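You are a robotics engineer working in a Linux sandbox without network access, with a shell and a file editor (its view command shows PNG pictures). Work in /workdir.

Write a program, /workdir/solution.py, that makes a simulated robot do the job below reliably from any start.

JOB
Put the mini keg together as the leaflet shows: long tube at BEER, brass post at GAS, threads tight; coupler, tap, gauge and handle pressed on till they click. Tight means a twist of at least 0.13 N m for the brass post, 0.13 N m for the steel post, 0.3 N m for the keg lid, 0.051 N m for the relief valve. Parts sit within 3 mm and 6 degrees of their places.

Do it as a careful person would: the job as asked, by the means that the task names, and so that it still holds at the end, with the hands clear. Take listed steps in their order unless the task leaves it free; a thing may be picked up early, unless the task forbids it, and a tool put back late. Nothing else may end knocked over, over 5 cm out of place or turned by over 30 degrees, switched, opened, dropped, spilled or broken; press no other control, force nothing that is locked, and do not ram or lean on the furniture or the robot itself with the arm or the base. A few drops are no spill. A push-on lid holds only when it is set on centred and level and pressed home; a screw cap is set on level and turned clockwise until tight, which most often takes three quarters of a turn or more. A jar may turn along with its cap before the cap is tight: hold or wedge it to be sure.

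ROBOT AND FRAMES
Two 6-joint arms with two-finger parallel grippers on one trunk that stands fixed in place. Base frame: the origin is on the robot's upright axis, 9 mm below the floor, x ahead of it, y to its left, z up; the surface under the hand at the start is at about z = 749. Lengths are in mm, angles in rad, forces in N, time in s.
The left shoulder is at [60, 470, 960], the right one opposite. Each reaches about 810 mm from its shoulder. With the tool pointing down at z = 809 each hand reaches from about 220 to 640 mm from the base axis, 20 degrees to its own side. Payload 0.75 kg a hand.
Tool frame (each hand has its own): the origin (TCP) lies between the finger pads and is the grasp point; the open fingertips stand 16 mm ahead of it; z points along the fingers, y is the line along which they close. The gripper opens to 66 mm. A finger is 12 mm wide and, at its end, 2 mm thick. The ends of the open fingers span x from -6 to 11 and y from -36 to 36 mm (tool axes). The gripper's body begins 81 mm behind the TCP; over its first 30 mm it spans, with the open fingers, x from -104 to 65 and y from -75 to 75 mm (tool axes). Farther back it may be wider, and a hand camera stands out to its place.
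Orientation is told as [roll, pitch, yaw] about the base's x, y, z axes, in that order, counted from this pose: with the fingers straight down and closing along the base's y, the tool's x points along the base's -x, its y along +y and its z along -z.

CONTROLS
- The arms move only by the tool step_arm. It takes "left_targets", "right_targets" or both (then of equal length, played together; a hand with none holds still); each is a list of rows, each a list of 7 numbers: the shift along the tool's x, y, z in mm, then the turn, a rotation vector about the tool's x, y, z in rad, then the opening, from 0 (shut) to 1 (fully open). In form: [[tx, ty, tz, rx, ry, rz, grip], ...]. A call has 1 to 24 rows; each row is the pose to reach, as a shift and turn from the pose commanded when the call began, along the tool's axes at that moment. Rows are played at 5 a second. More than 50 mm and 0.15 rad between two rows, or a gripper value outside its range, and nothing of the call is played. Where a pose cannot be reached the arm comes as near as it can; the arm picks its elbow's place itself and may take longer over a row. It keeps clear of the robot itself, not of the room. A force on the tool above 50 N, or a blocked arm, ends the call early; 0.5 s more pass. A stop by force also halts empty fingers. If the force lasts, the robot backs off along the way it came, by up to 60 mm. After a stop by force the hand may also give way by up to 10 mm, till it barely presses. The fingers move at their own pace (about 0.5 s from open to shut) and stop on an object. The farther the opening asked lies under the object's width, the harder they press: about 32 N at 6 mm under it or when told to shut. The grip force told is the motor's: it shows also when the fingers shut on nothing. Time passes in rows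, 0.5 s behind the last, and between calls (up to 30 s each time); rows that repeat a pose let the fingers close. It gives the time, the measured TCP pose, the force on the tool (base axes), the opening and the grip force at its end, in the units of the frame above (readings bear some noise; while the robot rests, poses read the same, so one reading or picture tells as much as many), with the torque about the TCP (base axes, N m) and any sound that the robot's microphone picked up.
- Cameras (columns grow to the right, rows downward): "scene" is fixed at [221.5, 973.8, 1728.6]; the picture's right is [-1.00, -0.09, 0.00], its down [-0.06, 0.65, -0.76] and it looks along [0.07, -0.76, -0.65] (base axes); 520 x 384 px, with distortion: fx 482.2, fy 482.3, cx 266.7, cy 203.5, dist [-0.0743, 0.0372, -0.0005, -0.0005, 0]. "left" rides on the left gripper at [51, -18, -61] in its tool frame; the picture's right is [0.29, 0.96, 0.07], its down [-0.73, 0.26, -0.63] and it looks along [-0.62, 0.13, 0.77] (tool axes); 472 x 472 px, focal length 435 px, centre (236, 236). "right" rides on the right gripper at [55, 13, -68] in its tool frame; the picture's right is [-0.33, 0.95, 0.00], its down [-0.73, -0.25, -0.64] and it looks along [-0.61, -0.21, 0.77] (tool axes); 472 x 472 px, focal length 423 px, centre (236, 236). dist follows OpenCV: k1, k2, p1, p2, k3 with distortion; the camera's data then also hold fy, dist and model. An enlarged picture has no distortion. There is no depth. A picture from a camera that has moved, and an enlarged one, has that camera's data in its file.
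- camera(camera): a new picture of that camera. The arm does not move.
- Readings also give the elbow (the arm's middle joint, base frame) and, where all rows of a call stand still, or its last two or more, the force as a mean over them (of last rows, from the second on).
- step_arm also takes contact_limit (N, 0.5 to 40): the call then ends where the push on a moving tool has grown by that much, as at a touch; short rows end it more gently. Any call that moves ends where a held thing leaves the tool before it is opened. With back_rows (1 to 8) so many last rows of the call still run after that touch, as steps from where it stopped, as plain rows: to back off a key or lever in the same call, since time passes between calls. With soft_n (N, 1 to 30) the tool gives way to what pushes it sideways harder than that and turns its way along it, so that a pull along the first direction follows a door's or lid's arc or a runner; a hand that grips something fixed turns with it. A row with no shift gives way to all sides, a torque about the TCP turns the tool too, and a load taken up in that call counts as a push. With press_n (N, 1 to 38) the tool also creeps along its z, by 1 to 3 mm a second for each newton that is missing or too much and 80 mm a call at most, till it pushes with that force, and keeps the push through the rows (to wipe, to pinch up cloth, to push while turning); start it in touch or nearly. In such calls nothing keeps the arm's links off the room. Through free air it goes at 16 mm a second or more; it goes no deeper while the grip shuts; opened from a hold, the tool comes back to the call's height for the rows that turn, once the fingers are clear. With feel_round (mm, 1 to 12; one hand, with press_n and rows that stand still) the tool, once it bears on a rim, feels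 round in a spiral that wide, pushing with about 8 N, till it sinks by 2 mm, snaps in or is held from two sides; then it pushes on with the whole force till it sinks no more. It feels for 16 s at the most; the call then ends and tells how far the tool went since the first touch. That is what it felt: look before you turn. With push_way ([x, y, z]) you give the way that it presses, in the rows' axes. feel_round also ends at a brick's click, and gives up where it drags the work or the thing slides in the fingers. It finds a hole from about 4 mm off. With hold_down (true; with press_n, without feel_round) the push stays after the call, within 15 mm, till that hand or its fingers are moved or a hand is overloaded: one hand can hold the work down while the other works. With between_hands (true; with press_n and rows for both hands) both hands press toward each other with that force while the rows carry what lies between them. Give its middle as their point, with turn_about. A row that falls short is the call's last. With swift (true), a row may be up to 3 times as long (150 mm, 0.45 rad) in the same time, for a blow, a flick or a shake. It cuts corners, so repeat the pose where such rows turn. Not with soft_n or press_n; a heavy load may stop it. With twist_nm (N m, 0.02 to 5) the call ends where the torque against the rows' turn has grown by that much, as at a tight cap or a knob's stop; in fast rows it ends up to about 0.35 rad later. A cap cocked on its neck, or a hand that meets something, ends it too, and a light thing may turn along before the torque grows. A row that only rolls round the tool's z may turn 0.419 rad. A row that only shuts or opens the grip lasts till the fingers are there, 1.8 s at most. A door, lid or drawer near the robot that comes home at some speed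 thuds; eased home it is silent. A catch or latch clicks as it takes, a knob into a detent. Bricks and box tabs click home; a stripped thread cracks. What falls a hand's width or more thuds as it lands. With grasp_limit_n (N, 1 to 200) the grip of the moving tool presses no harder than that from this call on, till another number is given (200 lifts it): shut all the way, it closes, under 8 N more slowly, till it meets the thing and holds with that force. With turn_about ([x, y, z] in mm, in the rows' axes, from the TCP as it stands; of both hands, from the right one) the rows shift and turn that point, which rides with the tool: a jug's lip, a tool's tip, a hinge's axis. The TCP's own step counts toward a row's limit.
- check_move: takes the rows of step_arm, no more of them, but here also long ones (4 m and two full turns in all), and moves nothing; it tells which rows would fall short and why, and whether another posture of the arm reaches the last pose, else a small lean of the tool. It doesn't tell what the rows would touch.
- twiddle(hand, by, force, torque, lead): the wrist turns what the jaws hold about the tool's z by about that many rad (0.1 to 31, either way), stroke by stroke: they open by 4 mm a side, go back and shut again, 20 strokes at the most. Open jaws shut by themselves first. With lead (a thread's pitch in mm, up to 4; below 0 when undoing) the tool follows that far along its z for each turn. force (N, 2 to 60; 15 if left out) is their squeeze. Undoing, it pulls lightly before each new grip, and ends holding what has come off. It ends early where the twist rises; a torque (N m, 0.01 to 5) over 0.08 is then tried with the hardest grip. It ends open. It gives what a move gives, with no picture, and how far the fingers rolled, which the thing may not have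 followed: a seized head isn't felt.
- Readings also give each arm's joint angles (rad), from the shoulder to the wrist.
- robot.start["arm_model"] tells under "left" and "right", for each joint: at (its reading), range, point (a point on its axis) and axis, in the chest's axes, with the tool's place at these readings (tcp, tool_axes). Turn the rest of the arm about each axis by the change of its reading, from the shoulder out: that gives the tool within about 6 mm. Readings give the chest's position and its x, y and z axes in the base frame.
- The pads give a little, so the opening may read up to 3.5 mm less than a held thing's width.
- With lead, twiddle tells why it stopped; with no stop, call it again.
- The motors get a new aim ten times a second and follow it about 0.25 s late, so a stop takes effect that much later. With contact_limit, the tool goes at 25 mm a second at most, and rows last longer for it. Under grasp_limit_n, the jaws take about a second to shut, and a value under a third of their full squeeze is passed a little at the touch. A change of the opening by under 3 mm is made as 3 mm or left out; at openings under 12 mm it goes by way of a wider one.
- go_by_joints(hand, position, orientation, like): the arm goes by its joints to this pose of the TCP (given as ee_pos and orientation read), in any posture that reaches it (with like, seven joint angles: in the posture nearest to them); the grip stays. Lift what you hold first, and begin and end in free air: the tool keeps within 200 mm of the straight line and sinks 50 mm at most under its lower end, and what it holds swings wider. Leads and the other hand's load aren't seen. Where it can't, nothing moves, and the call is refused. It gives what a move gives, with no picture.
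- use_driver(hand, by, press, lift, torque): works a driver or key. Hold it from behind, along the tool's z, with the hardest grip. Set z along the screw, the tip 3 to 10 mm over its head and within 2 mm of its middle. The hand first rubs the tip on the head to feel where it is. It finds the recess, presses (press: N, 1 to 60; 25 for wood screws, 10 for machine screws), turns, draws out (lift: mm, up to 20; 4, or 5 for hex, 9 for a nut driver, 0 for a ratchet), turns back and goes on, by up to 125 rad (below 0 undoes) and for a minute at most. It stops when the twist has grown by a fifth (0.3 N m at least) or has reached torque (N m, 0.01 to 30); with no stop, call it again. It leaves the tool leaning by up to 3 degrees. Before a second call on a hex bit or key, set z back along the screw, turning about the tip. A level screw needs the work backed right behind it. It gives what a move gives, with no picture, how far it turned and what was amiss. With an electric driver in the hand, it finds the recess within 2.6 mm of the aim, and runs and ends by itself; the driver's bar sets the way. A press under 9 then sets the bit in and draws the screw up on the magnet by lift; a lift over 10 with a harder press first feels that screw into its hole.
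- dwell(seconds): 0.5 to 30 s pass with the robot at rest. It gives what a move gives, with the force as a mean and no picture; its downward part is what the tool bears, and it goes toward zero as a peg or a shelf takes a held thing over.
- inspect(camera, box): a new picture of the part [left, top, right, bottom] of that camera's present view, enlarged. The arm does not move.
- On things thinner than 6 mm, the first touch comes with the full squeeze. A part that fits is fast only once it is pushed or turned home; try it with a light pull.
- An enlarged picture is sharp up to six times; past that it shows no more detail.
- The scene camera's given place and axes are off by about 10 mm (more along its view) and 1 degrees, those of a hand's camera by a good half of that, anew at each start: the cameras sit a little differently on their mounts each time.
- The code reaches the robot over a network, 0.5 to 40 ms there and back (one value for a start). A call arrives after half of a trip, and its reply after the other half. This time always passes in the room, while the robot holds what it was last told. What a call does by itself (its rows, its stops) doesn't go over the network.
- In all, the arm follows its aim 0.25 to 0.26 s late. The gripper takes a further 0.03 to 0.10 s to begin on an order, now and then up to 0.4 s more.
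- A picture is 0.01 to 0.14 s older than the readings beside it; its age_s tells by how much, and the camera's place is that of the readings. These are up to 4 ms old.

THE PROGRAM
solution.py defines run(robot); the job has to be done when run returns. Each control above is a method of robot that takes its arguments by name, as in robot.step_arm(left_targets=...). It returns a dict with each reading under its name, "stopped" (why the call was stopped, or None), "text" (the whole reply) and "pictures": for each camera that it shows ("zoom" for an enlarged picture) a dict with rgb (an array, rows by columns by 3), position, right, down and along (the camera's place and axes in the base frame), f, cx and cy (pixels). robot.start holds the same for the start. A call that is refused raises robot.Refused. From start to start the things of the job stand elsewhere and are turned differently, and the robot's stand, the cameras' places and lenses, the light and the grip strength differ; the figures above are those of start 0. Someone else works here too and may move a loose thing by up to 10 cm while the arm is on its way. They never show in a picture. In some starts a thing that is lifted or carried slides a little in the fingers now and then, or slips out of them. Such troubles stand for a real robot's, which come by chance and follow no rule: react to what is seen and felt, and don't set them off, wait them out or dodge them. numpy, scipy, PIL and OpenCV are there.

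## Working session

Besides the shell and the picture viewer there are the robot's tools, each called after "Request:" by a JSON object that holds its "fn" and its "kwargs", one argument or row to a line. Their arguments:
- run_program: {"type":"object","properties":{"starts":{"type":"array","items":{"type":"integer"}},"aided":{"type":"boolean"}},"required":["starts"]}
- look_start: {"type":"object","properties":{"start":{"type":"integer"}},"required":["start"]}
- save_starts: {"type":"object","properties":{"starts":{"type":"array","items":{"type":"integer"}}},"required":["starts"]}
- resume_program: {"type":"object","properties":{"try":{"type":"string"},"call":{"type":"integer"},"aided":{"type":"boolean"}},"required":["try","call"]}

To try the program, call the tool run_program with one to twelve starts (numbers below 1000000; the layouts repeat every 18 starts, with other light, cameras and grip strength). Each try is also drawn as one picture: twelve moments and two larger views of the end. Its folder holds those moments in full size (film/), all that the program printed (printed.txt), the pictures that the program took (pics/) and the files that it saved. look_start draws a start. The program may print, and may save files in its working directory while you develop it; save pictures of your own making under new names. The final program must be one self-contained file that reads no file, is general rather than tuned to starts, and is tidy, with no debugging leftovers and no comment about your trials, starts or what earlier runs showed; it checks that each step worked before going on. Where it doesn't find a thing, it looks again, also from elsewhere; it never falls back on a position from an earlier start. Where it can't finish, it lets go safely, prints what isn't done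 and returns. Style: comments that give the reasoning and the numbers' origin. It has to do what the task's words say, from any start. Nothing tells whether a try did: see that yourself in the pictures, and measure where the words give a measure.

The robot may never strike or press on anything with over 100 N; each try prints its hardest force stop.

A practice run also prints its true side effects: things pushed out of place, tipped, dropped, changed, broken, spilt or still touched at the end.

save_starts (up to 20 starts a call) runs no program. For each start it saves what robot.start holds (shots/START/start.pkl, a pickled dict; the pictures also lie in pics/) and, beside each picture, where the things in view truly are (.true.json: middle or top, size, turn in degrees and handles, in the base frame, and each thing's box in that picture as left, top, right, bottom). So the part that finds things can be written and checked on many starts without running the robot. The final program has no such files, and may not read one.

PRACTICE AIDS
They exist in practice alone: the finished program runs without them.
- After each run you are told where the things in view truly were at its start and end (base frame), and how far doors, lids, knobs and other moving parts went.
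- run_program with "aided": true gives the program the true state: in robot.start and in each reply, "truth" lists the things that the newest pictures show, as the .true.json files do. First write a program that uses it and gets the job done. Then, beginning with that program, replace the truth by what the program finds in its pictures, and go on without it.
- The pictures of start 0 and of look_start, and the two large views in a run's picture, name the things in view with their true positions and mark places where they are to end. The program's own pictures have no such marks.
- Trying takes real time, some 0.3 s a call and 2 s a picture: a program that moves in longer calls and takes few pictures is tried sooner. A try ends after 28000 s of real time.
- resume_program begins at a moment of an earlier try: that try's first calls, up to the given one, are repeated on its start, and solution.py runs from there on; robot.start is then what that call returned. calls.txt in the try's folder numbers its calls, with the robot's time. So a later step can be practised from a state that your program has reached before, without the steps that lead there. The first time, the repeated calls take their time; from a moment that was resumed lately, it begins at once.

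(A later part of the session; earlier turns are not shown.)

```bash
cd /workdir; tools/L 052 80 480 730 | cut -c1-260
```

```text
#490 keg 0.75 521.50 [0.60 0.26 -0.00]
#490 on seat poppet 0.64 131.16 0.87 [0.16 7.30 0.00 -0.52]
#491 TRUTH poppet [([343.0, -72.0, 900.0], -76.0, 0, [886.0, 913.0]), ([219.0, -100.0, 900.0], -116.0, 0, [886.0, 913.0])]
#491 TRUTH keg [([281.0, -85.0, 815.0], 12.0, 0, [733.0, 896.0])]
#492 CHECKPOINT p3 492
#492 ===== brass post
#492 stand [290. -80. 879.11] 0.0 0.27 0.25 []
#497 examine brass post 0.61 [0.68 0.68 0.86] [0.07 0.44 0.28] [-1. -0.00 -0.00]
#497 plan brass post left 1.94 True tilt 1.04 18.62 [227.51 -96.74 885.83] 1.0
#500 relook 0.78 164.55 [-0.64 -0.41 -0.29 -0.00 -0.00 0.00]
#502 aim [0.22 0.25 -0.18]
#503 in [0.59 0.47 0.81]
#504 in [0.29 0.68 0.32]
#506 squeeze brass post 17.6 18.62 [-0. 0.20 0.00]
#513 keg 0.55 497.82 [-0.75 -0.47 0.00]
#513 in hand 0.66 275.18 0.95 [-0.48 -0.76 0.67 -0.00 0.00 -0.00] [-62.30 1.11 53.40]
#513 sits [1.24 53.40 0.00 -0.53]
#513 on seat poppet 0.59 91.42 0.80 [0.55 7.12 0.01 -0.26]
#515 aim [-0.18 0.69 -0.28]
#517 aim [0.36 -0.35 -0.18]
#519 aim [0.42 -0.15 0.41]
#521 aim [0.28 0.22 0.23]
#525 keg 0.68 462.07 [0.56 -0.10 -0.00]
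#525 in hand 0.65 241.20 0.96 [0.50 0.15 -0.32 -0.00 -0.00 0.] [-62.47 0.31 36.35]
#525 sits [0.44 36.35 0.00 -0.52]
#525 on seat poppet 0.57 66.55 0.69 [0.82 6.76 0.02 -0.26]
#526 lower [-1.38 -1.33 25.53] 25.28 [0. 6.2 -0.2]
#527 lower [0.09 0.81 18.85] 20.28 [-0.3 -1.1 1.5]
#528 lower [0.09 1.07 13.30] 13.85 [-0.4 0.3 0.4]
#529 lower [0.46 0.28 7.78] 8.30 [-0.5 0. 1.4]
#530 lower [1.47 -0.76 4.25] 2.78 [-1.1 -0.2 2.7]
#531 lower [0.95 -1.00 4.17] 0.0 [1. 3.2 5.8]
#533 lower [-0.89 0.09 4.12] 4.63 [-0.9 -1.3 1.6]
#534 lower [0.24 -0.09 -0.70] 0.0 [-1.3 -0.3 1.3]
#538 keg 0.52 363.36 [1.01 -0.37 -0.00]
#538 in hand 0.68 204.49 0.88 [0.94 0.23 0.26 0.01 -0.00 -0.01] [-62.52 0.26 6.16]
#538 sits [0.05 6.16 0.01 -0.53]
#551 keg 0.74 511.59 [-0.39 0.95 0.00]
#551 on seat brass post 0.69 320.82 0.85 [0.05 6.25 0.00 -0.50]
#556 aim [-0.26 -0.28 0.22]
#557 in [-0.60 0.16 0.18]
#559 squeeze brass post 17.8 18.62 [0.10 -0.1 0.20]
#561 stroke brass post False 0 2.89 0.03 [-1.78 -2.19 -1.91]
#565 keg 0.68 163.44 [-1.62 -1.63 0.00]
#568 aim [0.32 -0.32 0.36]
#569 in [-1.13 -0.27 0.01]
#571 squeeze brass post 17.8 18.62 [0.20 -0.20 0.00]
#573 stroke brass post False 0 2.88 0.07 [-3.09 -2.12 -2.98]
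#577 keg 0.73 156.68 [-2.52 -1.14 -0.00]
#580 aim [-0.17 -0.02 0.25]
#581 in [-0.18 -0.29 -0.08]
#583 squeeze brass post 17.8 18.62 [0.19 -0.4 -0.01]
#585 >> step_arm stopped in row 20 (right hand): the torque grew by the amount asked; the commanded pose is now the measured one {'stopped in row 20 (
#585 stroke brass post True 0 2.63 -0.13 [-0.26 -2.13 -3.04]
#589 keg 0.69 169.74 [-0.37 -0.46 0.00]
#592 aim [-0.03 -0.1 0.17]
#593 in [-0.87 -0.02 -0.04]
#595 squeeze brass post 23.5 23.00 [0.38 -0.19 -0.01]
#597 tighten 1 [0.10 -0.00 0. 0. 0. -0.00] [1.6 1. 9.8] 0.14 23.5
#598 tighten 2 [0.10 -0.00 0. 0. 0.00 -0.01] [1.3 1.3 10.2] 0.15 23.5
#599 tighten 3 [-0.00 0.00 0.10 0.00 -0.00 -0.03] [-0.4 -0.1 5.8] 0.13 23.5
#600 tighten 4 [-0.10 0.00 0.10 0.00 -0.00 -0.04] [1.7 2. 8.3] 0.15 23.5
#601 tighten 5 [-0.11 0.00 0.09 -0. -0.00 -0.06] [1.2 2. 7.3] 0.13 23.5
#602 tighten 6 [-0.21 0.10 0.09 -0. -0.00 -0.07] [1.6 1.6 8.1] 0.14 23.5
#603 tighten 7 [-0.21 0.10 0.10 0.00 -0.00 -0.09] [1. 2. 7.2] 0.14 23.5
#604 tighten 8 [-0.20 0.10 0.09 -0. -0.00 -0.1] [-0.4 2. 8.6] 0.15 23.5
#605 tighten 9 [-0.30 0.10 0.00 0.00 -0.00 -0.11] [0.5 2. 7.4] 0.13 23.5
#606 tighten 10 [-0.31 0.10 -0.00 -0.00 -0.00 -0.12] [0.7 2.6 8.] 0.18 23.5
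#607 tighten 11 [-0.31 0.10 0.01 0.00 -0.00 -0.13] [0.5 1.6 9.7] 0.23 23.5
#608 tighten 12 [-0.31 0.10 0.00 0.00 -0.00 -0.14] [0.2 0. 8.5] 0.22 23.5
#609 tighten 13 [-0.32 0.10 -0.01 -0.00 -0.00 -0.15] [-0.3 0.2 8.] 0.22 23.5
#610 tighten 14 [-0.20 0.10 0.01 0.00 -0.00 -0.17] [0.8 0.5 8.2] 0.19 23.5
#611 tighten 15 [-0.22 0.10 -0.00 -0. -0.00 -0.18] [0.1 0.4 8.3] 0.22 23.5
#612 tighten 16 [-0.21 0.10 -0.00 -0. -0.00 -0.19] [0.6 1. 8.9] 0.2 23.5
#613 tighten 17 [-0.23 0.10 -0.00 0. -0.00 -0.21] [0.1 1.3 8.3] 0.19 23.5
#614 tighten 18 [-0.22 0.10 -0.00 0. -0.00 -0.22] [1.1 1. 7.7] 0.23 23.5
#615 tighten 19 [-0.11 0.00 -0.00 0. -0.00 -0.23] [0.4 -1.1 8.9] 0.23 23.5
#616 tighten 20 [-0.13 0.00 -0.00 0. -0.00 -0.25] [0.1 0.7 8.9] 0.23 23.5
#617 tighten 21 [-0.12 0.00 -0.00 0. -0.00 -0.26] [0.6 0.9 8.5] 0.21 23.5
#618 tighten 22 [-0.13 0.00 -0.02 -0.00 -0.00 -0.27] [0.3 0.5 8.3] 0.21 23.5
#619 tighten 23 [-0.03 0.00 -0.01 -0.00 -0.00 -0.29] [0.7 0.5 9.] 0.24 23.5
#620 tighten 24 [-0.25 0.10 -0.01 -0.00 -0.00 -0.30] [1.7 0.4 8.8] 0.16 23.5
#621 tighten 25 [-0.34 0.20 0.00 0.00 -0.00 -0.30] [0.8 1.5 12.] 0.26 23.5
#622 tighten 26 [-0.24 0.20 -0.00 -0. -0.00 -0.32] [0.2 0. 10.] 0.24 23.4
#623 tighten 27 [-0.13 0.20 0.00 0.00 -0.00 -0.34] [0.9 -0.4 8.9] 0.24 23.4
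#624 tighten 28 [-0.23 0.30 -0.09 0.00 -0.00 -0.35] [1.6 2.4 12.5] 0.28 23.4
#625 tighten 29 [-0.25 0.30 -0.09 0.00 -0.00 -0.37] [1.3 3.2 9.9] 0.25 23.4
#626 tighten 30 [-0.21 0.30 -0.08 0.00 -0.00 -0.37] [0.4 -0.1 9.1] 0.22 23.4
#627 tighten 31 [-0.34 0.30 -0.09 0.00 -0.00 -0.40] [1.8 0.7 9.] 0.21 23.4
#628 tighten 32 [-0.34 0.30 -0.09 0.00 -0.00 -0.41] [1.8 2.4 10.3] 0.20 23.4
#629 tighten 33 [-0.44 0.20 -0.02 -0.00 -0.00 -0.42] [-0.6 -2.9 10.1] 0.19 23.4
#630 tighten 34 [-0.44 0.30 -0.11 -0.00 -0.00 -0.43] [0.9 1.4 10.7] 0.24 23.4
#631 tighten 35 [-0.54 0.40 -0.11 -0.00 -0.00 -0.44] [1.1 1.4 11.8] 0.24 23.4
#631 stroke brass post True 1 -2.39 0.24 [-3.67 -1.88 -0.69]
#635 keg 0.67 155.8 [0.17 0.26 0.01]
#638 aim [0.42 0.40 -0.01]
#639 in [-1.33 0.35 0.24]
#641 squeeze brass post 20.6 23.00 [0.21 -0.10 0.00]
#643 tighten 1 [0.00 -0.1 0.1 0. 0. -0.00] [2.1 2.4 6.8] 0.21 20.6
#644 tighten 2 [0.00 -0.09 0.11 0.00 -0.00 -0.00] [1.2 2.5 12.8] 0.29 20.6
#645 tighten 3 [0.07 -0.19 0.09 -0.00 -0.00 -0.02] [0.7 0.1 11.4] 0.27 20.6
#646 tighten 4 [-0.03 -0.19 0.09 -0.00 -0.00 -0.04] [1.1 1.2 12.5] 0.18 20.6
#647 tighten 5 [-0.03 -0.19 0.09 -0.00 -0.00 -0.05] [1.4 1.8 12.6] 0.24 20.6
#648 tighten 6 [-0.13 -0.09 0.1 -0.00 -0.00 -0.06] [1.1 0.8 11.9] 0.20 20.6
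#649 tighten 7 [-0.24 0.00 0.09 -0.00 -0.00 -0.06] [1.3 1.1 13.1] 0.25 20.6
#650 tighten 8 [-0.24 0.00 0.09 -0.00 -0.00 -0.09] [1.6 2.3 13.1] 0.24 20.6
#651 tighten 9 [-0.24 0.00 0.09 -0.00 -0.00 -0.10] [1. 1.8 12.8] 0.22 20.6
#652 tighten 10 [-0.22 0.10 0.10 -0.00 -0.00 -0.11] [1.5 2.7 13.4] 0.30 20.6
#653 tighten 11 [-0.23 0.00 0.11 0. -0.00 -0.12] [1.6 1.8 12.3] 0.22 20.6
#654 tighten 12 [-0.24 0.00 0.10 -0.00 -0.00 -0.14] [0.8 1.6 12.5] 0.24 20.6
#655 tighten 13 [-0.35 -0.09 0.08 -0.00 -0.00 -0.15] [1.4 -0.3 10.5] 0.24 20.6
#656 tighten 14 [-0.35 0.00 0.08 -0.00 -0.00 -0.17] [0.2 -1.5 11.9] 0.22 20.6
#657 tighten 15 [-0.34 0.10 0.11 -0. -0.00 -0.17] [1.3 2.7 12.] 0.28 20.6
#658 tighten 16 [-0.35 0.10 0.09 -0.00 -0.00 -0.19] [1.3 1.7 10.8] 0.20 20.6
#659 tighten 17 [-0.34 0.10 0.10 -0.00 -0.00 -0.21] [1.2 1.5 11.8] 0.21 20.6
#660 tighten 18 [-0.32 0.10 0.11 0. -0.00 -0.21] [-0.7 -1.5 9.5] 0.27 20.6
#661 tighten 19 [-0.23 0.00 0.10 -0.00 -0.00 -0.23] [0.7 0.5 9.3] 0.24 20.6
#662 tighten 20 [-0.34 0.00 0.10 -0.00 -0.00 -0.25] [1. 1.9 10.7] 0.24 20.6
#663 tighten 21 [-0.32 0.00 0.10 -0.00 -0.00 -0.25] [0.3 0.8 10.5] 0.28 20.6
#664 tighten 22 [-0.55 0.10 0.09 -0.00 -0.00 -0.28] [2.3 0.5 9.8] 0.20 20.6
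#665 tighten 23 [-0.51 0.20 0.10 -0. -0.00 -0.28] [-1.1 0.5 10.7] 0.25 20.6
#665 stroke brass post True 2 -2.56 0.25 [-4.79 -1.94 -0.49]
#674 keg 0.24 487.34 [0.88 -1.84 -0.03]
#674 keg 0.22 498.76 [0.87 -1.88 -0.03]
#674 keg 0.11 508.74 [-4.18 -0.08 0.04]
#674 keg 0.12 484.46 [12.38 -4.60 -0.18]
#674 keg 0.12 479.19 [12.33 -4.69 -0.4]
#674 keg 0.12 488.41 [12.36 -4.65 -0.51]
#674 keg 0.58 253.33 [-2.87 -40.69 -0.11]
#674 on seat brass post 0.14 259.12 0.25 [4.23 1.25 0.04 -0.14]
#680 keg 0.47 483.62 [0.16 -1.07 0.01]
#680 keg 0.47 484.32 [0.16 -1.07 -0.14]
#680 keg 0.46 483.03 [0.16 -1.07 0.10]
#680 keg 0.47 482.41 [0.17 -1.08 -0.25]
#680 keg 0.52 497.90 [0.17 -1.06 -0.47]
#680 on seat brass post 0.66 319.61 0.81 [4.84 2.64 0.00 -0.59]
#680 TROUBLE the brass post does not sit on its seat 
#683 keg 0.71 302.32 [0.11 -0.00 0.]
#683 stand [290. -100. 879.11] 0.78 0.83 3.45 []
#683 plan brass post right 1.30 True tilt 0.0 18.62 [225.04 -101.32 885.83] 1.0
#685 relook 0.54 149.47 [-0.48 0.09 -0.07 0.00 0.00 0.00]
#687 aim [0.46 -0.29 0.42]
#688 in [-0.44 -0.32 0.08]
#690 squeeze brass post 17.3 18.62 [-0.01 0.00 -0.01]
#697 keg 0.12 337.09 [-10.59 -2.44 -0.00]
#697 keg 0.08 321.96 [-8.31 -11.72 -0.12]
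#697 keg 0.10 367.48 [-9.21 -15.84 -0.05]
#697 keg 0.07 377.63 [-5.44 -15.69 -0.34]
#697 keg 0.07 396.54 [-5.71 -9.05 -0.40]
#697 keg 0.09 381.67 [-8.58 -10.30 -0.53]
#697 keg 0.14 226.56 [-0.64 -22.88 -0.02]
#697 keg 0.12 230.40 [-2.26 -24.86 -0.11]
#697 keg 0.14 236.46 [-5.89 -23.66 0.13]
#697 keg 0.12 229.77 [-1.48 -27.35 -0.20]
#697 keg 0.12 224.47 [-0.80 -23.01 -0.38]
#697 keg 0.11 226.07 [-6.05 -21.02 -0.47]
#697 TROUBLE the keg is no longer where it was 
#699 >> step_arm stopped in row 4 (right hand): the force on the tool passed its limit at 50 N (the readings are from after the stop); the commanded p
#699 TROUBLE the right arm was stopped: stopped in row 4 (right hand): the force on the tool passed its limit at 50 N (the readings are from after the
#700 >> step_arm None {'stops so far': '1, the hardest at 50 N'}
#701 >> step_arm None {'heard': 'thud', 'stops so far': '1, the hardest at 50 N'}
#702 >> step_arm None {'stops so far': '1, the hardest at 50 N'}
#703 >> step_arm None {'stops so far': '1, the hardest at 50 N'}
#704 keg 0.03 293.44 [9.65 -7.60 0.01]
#704 keg 0.04 293.99 [9.78 1.85 -0.13]
#704 keg 0.03 293.29 [9.24 -7.97 0.14]
#704 keg 0.03 291.75 [10.05 -7.17 -0.25]
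#704 keg 0.03 294.05 [10.07 -7.10 -0.35]
#704 keg 0.03 292.21 [8.96 -7.63 -0.46]
#705 >> step_arm None {'stops so far': '1, the hardest at 50 N'}
#706 keg 0.03 285.44 [4.81 -5.91 -0.01]
#706 keg 0.03 279.63 [4.74 -0.57 -0.15]
#706 keg 0.03 280.85 [4.52 -5.83 0.12]
#706 keg 0.03 285.48 [4.91 -6.55 -0.24]
#706 keg 0.03 284.18 [4.91 -6.65 -0.37]
#706 keg 0.03 281.18 [4.85 -4.25 -0.45]
#707 >> step_arm None {'stops so far': '1, the hardest at 50 N'}
#708 keg 0.04 244.56 [4.95 0.24 -0.00]
#708 keg 0.04 247.72 [5.85 -3.57 -0.15]
#708 keg 0.03 242.02 [3.07 0.45 0.12]
#708 keg 0.04 248.32 [3.71 3.96 -0.24]
#708 keg 0.04 249.28 [5.24 -1.3 -0.38]
#708 keg 0.04 246.04 [5.02 2.44 -0.45]
#709 >> step_arm None {'stops so far': '1, the hardest at 50 N'}
#710 keg 0.04 235.41 [3.01 -5.51 0.01]
#710 keg 0.04 231.15 [2.58 0.61 -0.13]
#710 keg 0.04 227.05 [3.31 -1.75 0.13]
#710 keg 0.04 229.39 [2.33 0.73 -0.23]
#710 keg 0.04 225.29 [1.34 -0.33 -0.35]
#710 keg 0.04 238.31 [2.44 3.89 -0.49]
#710 TROUBLE the keg is not found 
#711 >> step_arm None {'stops so far': '1, the hardest at 50 N'}
#712 >> step_arm None {'stops so far': '1, the hardest at 50 N'}
#713 keg 0.02 332.40 [3.14 -6.77 0.01]
#713 keg 0.02 323.64 [0.60 -1.21 -0.11]
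#713 keg 0.02 327.57 [1.10 -1.01 0.12]
#713 keg 0.03 322.23 [0.79 -1.63 -0.23]
#713 keg 0.02 322.74 [1.26 -1.19 -0.36]
#713 keg 0.03 324.70 [0.69 -1.33 -0.49]
#714 >> step_arm None {'stops so far': '1, the hardest at 50 N'}
#715 keg 0.04 258.69 [1.80 7.40 0.01]
#715 keg 0.04 264.46 [2.61 8.33 -0.15]
#715 keg 0.03 275.22 [3.15 -7.08 0.08]
#715 keg 0.03 254.00 [2.21 1.26 -0.21]
#715 keg 0.03 252.33 [1.79 2.19 -0.33]
#715 keg 0.04 273.26 [2.44 -6.13 -0.43]
#716 >> step_arm None {'stops so far': '1, the hardest at 50 N'}
#717 keg 0.04 253.26 [2.07 -0.36 0.02]
#717 keg 0.04 253.46 [2.5 -1.40 -0.11]
#717 keg 0.04 254.78 [2.11 -0.00 0.12]
#717 keg 0.04 254.14 [1.55 1.37 -0.23]
#717 keg 0.04 263.31 [1.15 4.06 -0.36]
#717 keg 0.04 254.47 [1.98 0.28 -0.47]
#718 >> step_arm None {'stops so far': '1, the hardest at 50 N'}
#719 keg 0.04 229.84 [8.26 0.43 -0.00]
#719 keg 0.03 237.34 [-5.02 1.22 -0.09]
#719 keg 0.04 234.25 [8.95 1.37 0.10]
#719 keg 0.04 235.68 [9.65 0.00 -0.24]
#719 keg 0.04 234.77 [8.82 0.98 -0.37]
#719 keg 0.04 234.20 [8.18 1.08 -0.51]
#719 TROUBLE the keg is not found 
#720 >> step_arm None {'stops so far': '1, the hardest at 50 N'}
#721 >> step_arm None {'stops so far': '1, the hardest at 50 N'}
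#722 keg 0.04 305.15 [6.49 7.23 -0.00]
#722 keg 0.04 302.48 [6.24 6.83 -0.13]
#722 keg 0.04 312.96 [8.85 4.98 0.11]
#722 keg 0.03 300.18 [6.32 5.20 -0.19]
#722 keg 0.03 307.51 [8.84 4.55 -0.34]
#722 keg 0.04 304.18 [8.40 -6.42 -0.46]
#723 >> step_arm None {'stops so far': '1, the hardest at 50 N'}
#724 keg 0.07 254.78 [-5.63 2.22 0.01]
#724 keg 0.07 271.80 [-5.29 -7.62 -0.14]
#724 keg 0.08 257.25 [-5.64 -1.19 0.15]
#724 keg 0.07 255.43 [-5.52 -0.05 -0.20]
#724 keg 0.07 258.70 [-5.64 4.99 -0.36]
#724 keg 0.07 254.95 [-5.61 1.61 -0.5]
#725 >> step_arm None {'stops so far': '1, the hardest at 50 N'}
#726 keg 0.03 240.06 [8.4 2.48 -0.02]
#726 keg 0.05 245.35 [10.13 0.57 -0.12]
#726 keg 0.04 240.35 [9.58 0.86 0.10]
#726 keg 0.04 240.13 [8.16 0.22 -0.24]
#726 keg 0.05 244.26 [10.16 0.83 -0.37]
#726 keg 0.05 241.79 [8.95 0.74 -0.48]
#727 >> step_arm None {'stops so far': '1, the hardest at 50 N'}
#728 keg 0.04 232.40 [3.22 -3.1 0.00]
#728 keg 0.04 235.31 [2.45 3.90 -0.12]
#728 keg 0.04 228.08 [3.23 -2.63 0.12]
#728 keg 0.04 233.18 [2.92 -3.17 -0.24]
#728 keg 0.04 229.80 [2.49 -3.39 -0.33]
#728 keg 0.04 233.15 [3.34 -3.33 -0.48]
#728 TROUBLE the keg is not found 
#729 >> step_arm None {'stops so far': '1, the hardest at 50 N'}
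#730 >> step_arm None {'stops so far': '1, the hardest at 50 N'}
```

```bash
cd /workdir; cat src/70_setting.py src/72_fastening.py
```

```text
# ---------------------------------------------------------------------------
# Setting a part on its seat, guided by both hand cameras.
# ---------------------------------------------------------------------------
HEADROOM = 18.0  # how high over its seat's mouth a part arrives
Sitting = collections.namedtuple("Sitting", "off height tilt spin")


def sitting(room, seat, T):
    """How far a part's axis is off the mouth of its seat, how high the part is (as in SEATS), and how it is turned."""
    local = inv(room.seat_pose(seat, seat.entry)) @ T
    place, axis = local[:3, 3], local[:3, 2]
    return Sitting(norm(np.cross(place, axis)), seat.entry + place[2] / room.scale, angle_between(axis, EZ), heading(local[:3, 0]))


def fit_seal(room, part, pictures):
    """The best fit of the seal round the neck, be it flat, cocked or hanging over the rim. Its colour tells which."""
    others = room.solids(room.keg.place, [part])
    starts = [room.seat_pose(part.seat, height) @ pose(rz(angle)) @ pose(ry(tilt), EX * off * room.scale)
              for off, height, tilt in SEAL_SITS for angle in (SPINS[::2] if off else [0])]
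    starts.sort(key=lambda T: -colour_match(pictures, part, T, others))
    fits = [refine(pictures, part.shape, T, spread(3, [0.08, 0.08, 0.3]), others) for T in starts[:8]]
    for fit in fits:
        fit.score *= ramp(colour_match(pictures, part, fit.T, others), 0, 0.75)
    best = max(fits, key=lambda fit: fit.score)
    log("  on seat", part.name, best.score, best.count, colour_match(pictures, part, best.T, others), np.array(sitting(room, part.seat, best.T)))
    return best


def fit_on_seat(room, part, pictures):
    """The best fit of a part anywhere between the mouth of its seat and home."""
    if part.name == "seal":
        return fit_seal(room, part, pictures)
    seat, best = part.seat, Fit(part.T)
    others = room.solids(room.seat_pose(seat, seat.entry)[:3, 3], [part])
    upright = pose(rz(sitting(room, seat, part.T).spin))
    lean = 0.01 if "tube" in part.name else 0.05
    for height in np.arange(seat.home, seat.entry + 2, 9):
        T = room.seat_pose(seat, height) @ upright
        pivot = lever(T[:3, 2] * part.length * ("tube" in part.name))  # of a tube, only the top shows
        fit = locate(pictures, part.shape, T, 6, pivot.T @ spread([1, 1, 4], [lean, lean, 0.3]) @ pivot, others)
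        # The rim of an empty port looks like the flange of a tube 2 mm below its home.
        if fit.score > best.score and fit.count > 15 and sitting(room, seat, fit.T).height > seat.home - 1.2:
            best = fit
        if best.score > 0.55:
            break
    log("  on seat", part.name, best.score, best.count, colour_match(pictures, part, best.T, others), np.array(sitting(room, seat, best.T)))
    return best


def unseated(room, part, how):
    """Count a part as loose again, to be picked up from where it was just seen. Gives the trouble to raise."""
    room.fitted.remove(part)
    part.done, part.perched = False, part in room.things
    return Trouble(f"the {part.name} {how}")


def seated(room, part, fit):
    """Whether the fit shows the part sitting so that it can be fastened."""
    sits = sitting(room, part.seat, fit.T)
    centred = sits.off < 13 if part.name == "seal" else sits.off < 3 and sits.tilt < 0.12
    return fit.score > 0.28 and sits.height < part.seat.loose + 2.5 and centred


def check_seat(room, part):
    """Measure how a fitted part sits, from above with the nearer arm and from the side with the other.

    One that is gone or sits wrongly, also at a second look from elsewhere, is loose again.
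    """
    middle = room.seat_pose(part.seat, max(part.seat.home + part.middle[2] / room.scale, 13))[:3, 3]
    near, far = arms_near(room, middle)
    beside, fits = None, []
    for _ in range(2):
        for arm in sorted(room.arms, key=lambda arm: norm(arm.eye - middle)):
            watch(arm, middle, 0.9 if arm is near else 0.4, [room.keg, part], beside)
            beside = (arm.eye - middle) * [1, 1, 0]
        fits.append(fit_on_seat(room, part, keg_views(room, far, middle, 110)))
        if seated(room, part, fits[-1]):
            part.T = fits[-1].T
            return sitting(room, part.seat, part.T)
        beside = rz(0.8) @ beside
    best = max(fits, key=lambda fit: fit.score)
    part.T = best.T
    if best.score < 0.28:
        room.forget(part)
    raise unseated(room, part, "does not sit on its seat")


def check_poppet(room, post, pictures):
    """The last chance to see that the poppet still stands, before the post covers it."""
    poppet = next(part for part in room.fitted if part.seat[:2] == ("poppet", post.seat.x))
    if not seated(room, poppet, fit_on_seat(room, poppet, pictures)):
        room.forget(poppet)
        raise unseated(room, poppet, "is not seen on its tube")


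def drop_seal(room, arm):
    """Lower the seal's far side beside the neck, and draw the pinched side just past the rim.

    It has to fall from there: a finger that went down inside it would drag it up again.
    """
    tool = shifted(arm.tool, -4.5 * EZ)
    arm.glide(tool)
    rim = apply(room.keg.T, EZ * NECK_HEIGHT * room.scale)
    pad = min((apply(tool, finger[:2]) - rim for finger in fingers(arm.width)), key=lambda edge: norm(edge.mean(0)[:2]))
    out = pad.mean(0) * [1, 1, 0]
    pull = min(NECK_RADIUS * room.scale + 1 - norm(out), 2)  # drawn farther, it springs back over the rim
    arm.aim(shifted(tool, unit(out) * pull + EZ * (1.1 - pad[:, 2].min())), PINCH, -EZ, 0.35)


def guide_on(room, part, move):
    """Bring a held part over its seat, measure and correct till it is in line, lower it and let it go."""
    seat, keg = part.seat, room.keg
    depth = (seat.entry - seat.loose) * room.scale
    slack = 10 if "tube" in seat.name else min(2.5, seat.entry - seat.loose)  # how far it may drop when it is let go
    play = 0.7 if "tube" in seat.name else 1.0 if seat.name == "seal" else 0.45  # how far off its seat's axis it goes on
    hover = 7 if seat.name == "long tube" else 3  # any lower, the port's hole would be taken for that tube's end
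    arm, watcher = move.arm, other_arm(move.arm)
    target, sits = inv(keg.T) @ move.target, None
    if seat.name == "seal":  # its far side goes over the neck first
        target = target @ pose(rot(0.1 * unit(np.cross(apply(move.grasp, PINCH), EZ))))
    for attempt in range(14):
        tool, origin = keg.T @ target @ inv(part.in_hand), part.in_hand[:3, 3]
        mouth = room.seat_pose(seat, seat.entry)[:3, 3]
        if sits and sits.height < seat.entry + 0.5:  # it is held up on the way in
            arm.line(shifted(arm.tool, EZ * ((seat.entry - sits.height) * room.scale + 12)), 6, 1)
        elif not sits or norm(difference(tool, arm.tool)[3:]) > 0.12:  # it is not there yet, or has swung in the fingers
            park(watcher)
            arm.travel(arm.reach(shifted(tool, EZ * (depth + HEADROOM)), move.postures[1]))
            watch(watcher, mouth + 5 * EZ, 0.4, [part, keg], (arm.eye - mouth) * [1, 1, 0])
        elif sits.off > play + 0.07 * attempt or sits.height > seat.entry + hover + 3:
            arm.aim(shifted(workable(arm, keg.T @ target, depth), EZ * (depth + hover)), origin, -EZ, 0.4)
        elif seat.name == "seal":
            drop_seal(room, arm)
            break
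        else:
            tried = tool
            for aside in (0, 0.7, 0.7, 0):  # where it meets a rim, it is lifted and tried again, and then a little to one side
                short = lower(arm, tried, origin, 1 if seat.name in THREADS or seat.name == "poppet" else 0)
                if short < slack:
                    break
                tried = shifted(tool, aside * direction(room.chance.uniform(0, 2 * np.pi), 0))
                arm.haul(shifted(tried, EZ * (short + 8)))
        pictures = keg_views(room, watcher, mouth + 10 * EZ, 70 + 2 * part.shape[0].r.max())
        fit_in_hand(room, arm, pictures)
        sits = sitting(room, seat, part.T)
        log("  sits", np.array(sits))
        if "post" in part.name and sits.height > seat.entry:
            check_poppet(room, part, pictures)
        if sits.height < seat.loose + slack and sits.off < max(slack, 2.5) and sits.tilt < 0.25 and seat.name != "seal":
            break
    else:
        raise Trouble(f"the {part.name} does not go on")
    room.fitted.append(part)
    let_go(arm)


def set_on(room, part):
    seat = part.seat
    turns = wrap(SPINS) if part.name in POINTED else [0]  # one that goes on turned is set right afterwards

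    def goals():
        return [(room.seat_pose(seat, seat.loose) @ pose(rz(turn)), 0.3 * abs(turn) + 0.5 * (abs(turn) > 0.1)) for turn in turns]

    bring(room, part, goals, (seat.entry - seat.loose) * room.scale + HEADROOM, guide_on)
# ---------------------------------------------------------------------------
# Screwing parts tight and pressing them home.
# ---------------------------------------------------------------------------
def tighten(arm, needed):
    """Turn on in small steps. Gives 2 if the thread came to its end under well over the needed twist, 1 if
    the hand went on turning under more than that twist, as when the pads slip or the keg turns along, and else 0.

    The reading includes about 0.05 N m of the wrist's own friction.
    """
    arm.relax()
    pace = 0.008 + 0.04 * needed  # finer for a small thread, which might strip
    start, twists = arm.tool, np.zeros(int(0.5 / pace))  # those of the last half radian
    for step, angle in enumerate(np.arange(0.02, 1.2, pace), 1):
        # Bearing down steadies the keg, so long as the fingers don't slide down the part.
        force = min(1.5 * step, 40 * needed) * ramp(start[2, 3] - arm.tool[2, 3], 2, 0.8)
        arm.bear(start @ turned_about(np.eye(4), rz(angle), PINCH), PINCH, force)
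        twists = np.r_[twists[1:], arm.twist]
        log("   tighten", step, difference(arm.tool, start), arm.force, arm.twist, arm.width)
        if max(sorted(twists)[-2], max(twists) - 0.05) > 1.6 * needed + 0.11:  # one reading alone may be noise
            return 2
        if np.median(twists) > needed + 0.08:
            return 1
    return 0


def screw(room, part):
    """Run a part down its thread, nearly a turn to the stroke, with the wrist's axis right over it; then tighten it."""
    seat, (needed, force, *holds) = part.seat, THREADS[part.name]
    height = check_seat(room, part).height
    arm = arms_near(room, part.place)[0]

    def posture(tips):
        joints = arm.chain.solutions(pose(DOWN, room.seat_pose(seat, height + tips)[:3, 3] + 16 * EZ))[0]
        return np.r_[joints[:5], LOWEST[5] + 0.15]

    approach(arm, arm.chain.tool(posture(holds[0][0])), posture(holds[0][0]), opening_for(holds[0][1] * room.scale), 30)
    snug, tightness = False, 0
    for stroke in range(10):
        tips, width = holds[snug]
        arm.grip(opening_for(width * room.scale))
        # The pads' middle is beside the wrist's axis; for the last twist it is they that are centred.
        close_in(arm, arm.chain.tool(posture(tips)) @ at(-PINCH[0] * snug, 0, 0), 0.6)
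        squeeze(arm, width * room.scale, part.name, 200 if snug else force)
        if snug:
            tightness += tighten(arm, needed)
            snug = tightness > 0
        else:
            arm.bear(arm.tool, np.zeros(3), 3)  # else the thread draws the keg up off the table, and it spins along
            stopped = arm.roll(HIGHEST[5] - 0.1 - arm.joints[5], 0.3, twist_nm=0.04 + 0.2 * needed)
            snug = bool(stopped) or stroke > 3  # the threads are 2.7 to 3.5 turns long
        log("stroke", part.name, snug, tightness, arm.joints[5], arm.twist, apply(inv(room.seat_pose(seat, height + tips)), apply(arm.tool, EZ * 16)))
        let_go(arm, 30)
        if tightness > 1:
            break
        if not refit_keg(room, [arm.look()], 4):
            raise Trouble("the keg has turned along")
        height = max(height - 1.4, seat.home)
    else:
        raise Trouble(f"the {part.name} does not get tight")
    if check_seat(room, part).height > seat.home + 1.3:
        raise Trouble(f"the {part.name} is not down its thread")


def push(room, part, top, opening, headings):
    """Set the fingertips on the top of a part. Gives the arm, its pose and the point of it that touches.

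    They open along one of the headings, the earlier the better, and lean where the arm would not reach otherwise.
    """
    choices = list(itertools.product(enumerate(headings), (0, np.pi), np.arange(-0.6, 0.61, 0.1)))
    points = np.array([(3.25 + 5 * np.sign(round(lean, 2)), 0, 16) for *_, lean in choices])  # the tips' lower corner
    tools = np.array([pose(rz(angle + flip + np.pi / 2) @ DOWN @ ry(-lean), top) @ at(*-point)
                      for ((_, angle), flip, lean), point in zip(choices, points)])
    extra = np.array([0.05 * rank + 4 * abs(lean) for (rank, _), _, lean in choices])
    options = []
    for arm in room.arms:
        costs, postures = reach_costs(arm, tools, opening, 25, [part, room.keg], 0)
        best = np.argmin(costs + extra)
        options.append((costs[best] + extra[best], arm, tools[best], points[best], postures[best]))
    cost, arm, tool, point, posture = min(options, key=lambda option: option[0])
    if not np.isfinite(cost):
        raise Trouble(f"no hand reaches the top of the {part.name}")
    log("push", part.name, arm.side, cost, np.arccos(-tool[2, 2]), posture)
    park(other_arm(arm))
    arm.opening = opening
    arm.travel(arm.reach(shifted(tool, EZ * 25), posture))
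    arm.grip(opening, grasp_limit_n=200)
    arm.engaged = True
    return arm, tool, point


def turn_right(room, part):
    """Turn a part on its seat till it points as in the leaflet. Gives how it sits."""
    for attempt in range(4):
        sits = check_seat(room, part)
        if part.name not in POINTED or abs(sits.spin) < 0.04 + 0.015 * attempt:
            return sits
        pinches = [(T, width) for T, width, _, cost in list_grasps(part, room.scale) if cost < 0.2]
        part.T = drag(room, part, pinches, room.seat_pose(part.seat, sits.height))
    raise Trouble(f"the {part.name} does not turn")


def click_on(room, part):
    top, opening = np.multiply(PUSHES[part.name], room.scale)
    sits = turn_right(room, part)
    if not part.clicked:
        # The gauge's top is a crest along its y: fingertips that open along it lie across it.
        headings = heading(room.keg.T[:3, 1]) + np.array(sorted(SPINS[:12] - np.pi / 2, key=abs))
        arm, tool, point = push(room, part, apply(room.seat_pose(part.seat, sits.height), EZ * top), opening, headings)
        arm.aim(shifted(tool, EZ * 3), point, -EZ, 0.7)
        arm.glide(tool)
        for force in range(0, 45, 4):  # push fits take up to 28 N
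            if part.clicked or arm.force[2] > 40 or norm(apply(arm.tool, point) - apply(tool, point)) > 6:
                break
            arm.bear(tool, point, force)
            log("   bear", force, apply(arm.tool, point) - apply(tool, point), arm.force, part.clicked)
        arm.bear(tool, point, 0)
        arm.line(shifted(tool, EZ * 25), 8, 1)
        arm.engaged = False
        turn_right(room, part)
    if not part.clicked:
        raise Trouble(f"the {part.name} has not clicked")


def flatten_seal(room, part):
    """Stroke a cocked seal down the neck on both sides till it lies flat."""
    angle, neck = 0, 2 * NECK_RADIUS * room.scale
    for attempt in itertools.count():
        sits = check_seat(room, part)
        if sits.height < 1.5 and sits.tilt < 0.06:
            return
        if attempt == 5:
            raise unseated(room, part, "hangs on the neck's rim")
        angle = heading(part.T[:3, 2]) if sits.tilt > 0.1 else angle + np.pi / 3
        top = room.seat_pose(part.seat, 5.5)[:3, 3]
        arm, tool, point = push(room, part, top, neck + 1.7, angle + np.array([0, 0.3, -0.3, 0.6, -0.6]))
        if sits.tilt > 0.32 or sits.height > 12:  # it hangs over the rim: opening fingers shove it off from inside
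            arm.grip(4)
            arm.aim(shifted(tool, EZ * ((NECK_HEIGHT - 5.5) * room.scale + 1.5)), point, -EZ, 0.5)
            arm.grip(neck - 4)
            log("  spread", arm.width, neck - 4, arm.force)
            arm.grip(neck - 20)
            arm.line(shifted(tool, EZ * 25), 8)
            arm.grip(neck + 1.7)
        arm.aim(shifted(tool, EZ * 20), point, -EZ, 0.5)
        lower(arm, tool, point, 0)
        arm.line(shifted(tool, EZ * 30), 8, 1)
        arm.engaged = False


def fasten(room, part):
    if part.name in THREADS:
        screw(room, part)
    elif part.name in PUSHES:
        click_on(room, part)
    elif part.name == "seal":
        flatten_seal(room, part)
    elif check_seat(room, part).height > part.seat.home + 2:
        raise unseated(room, part, "has not dropped home")
```

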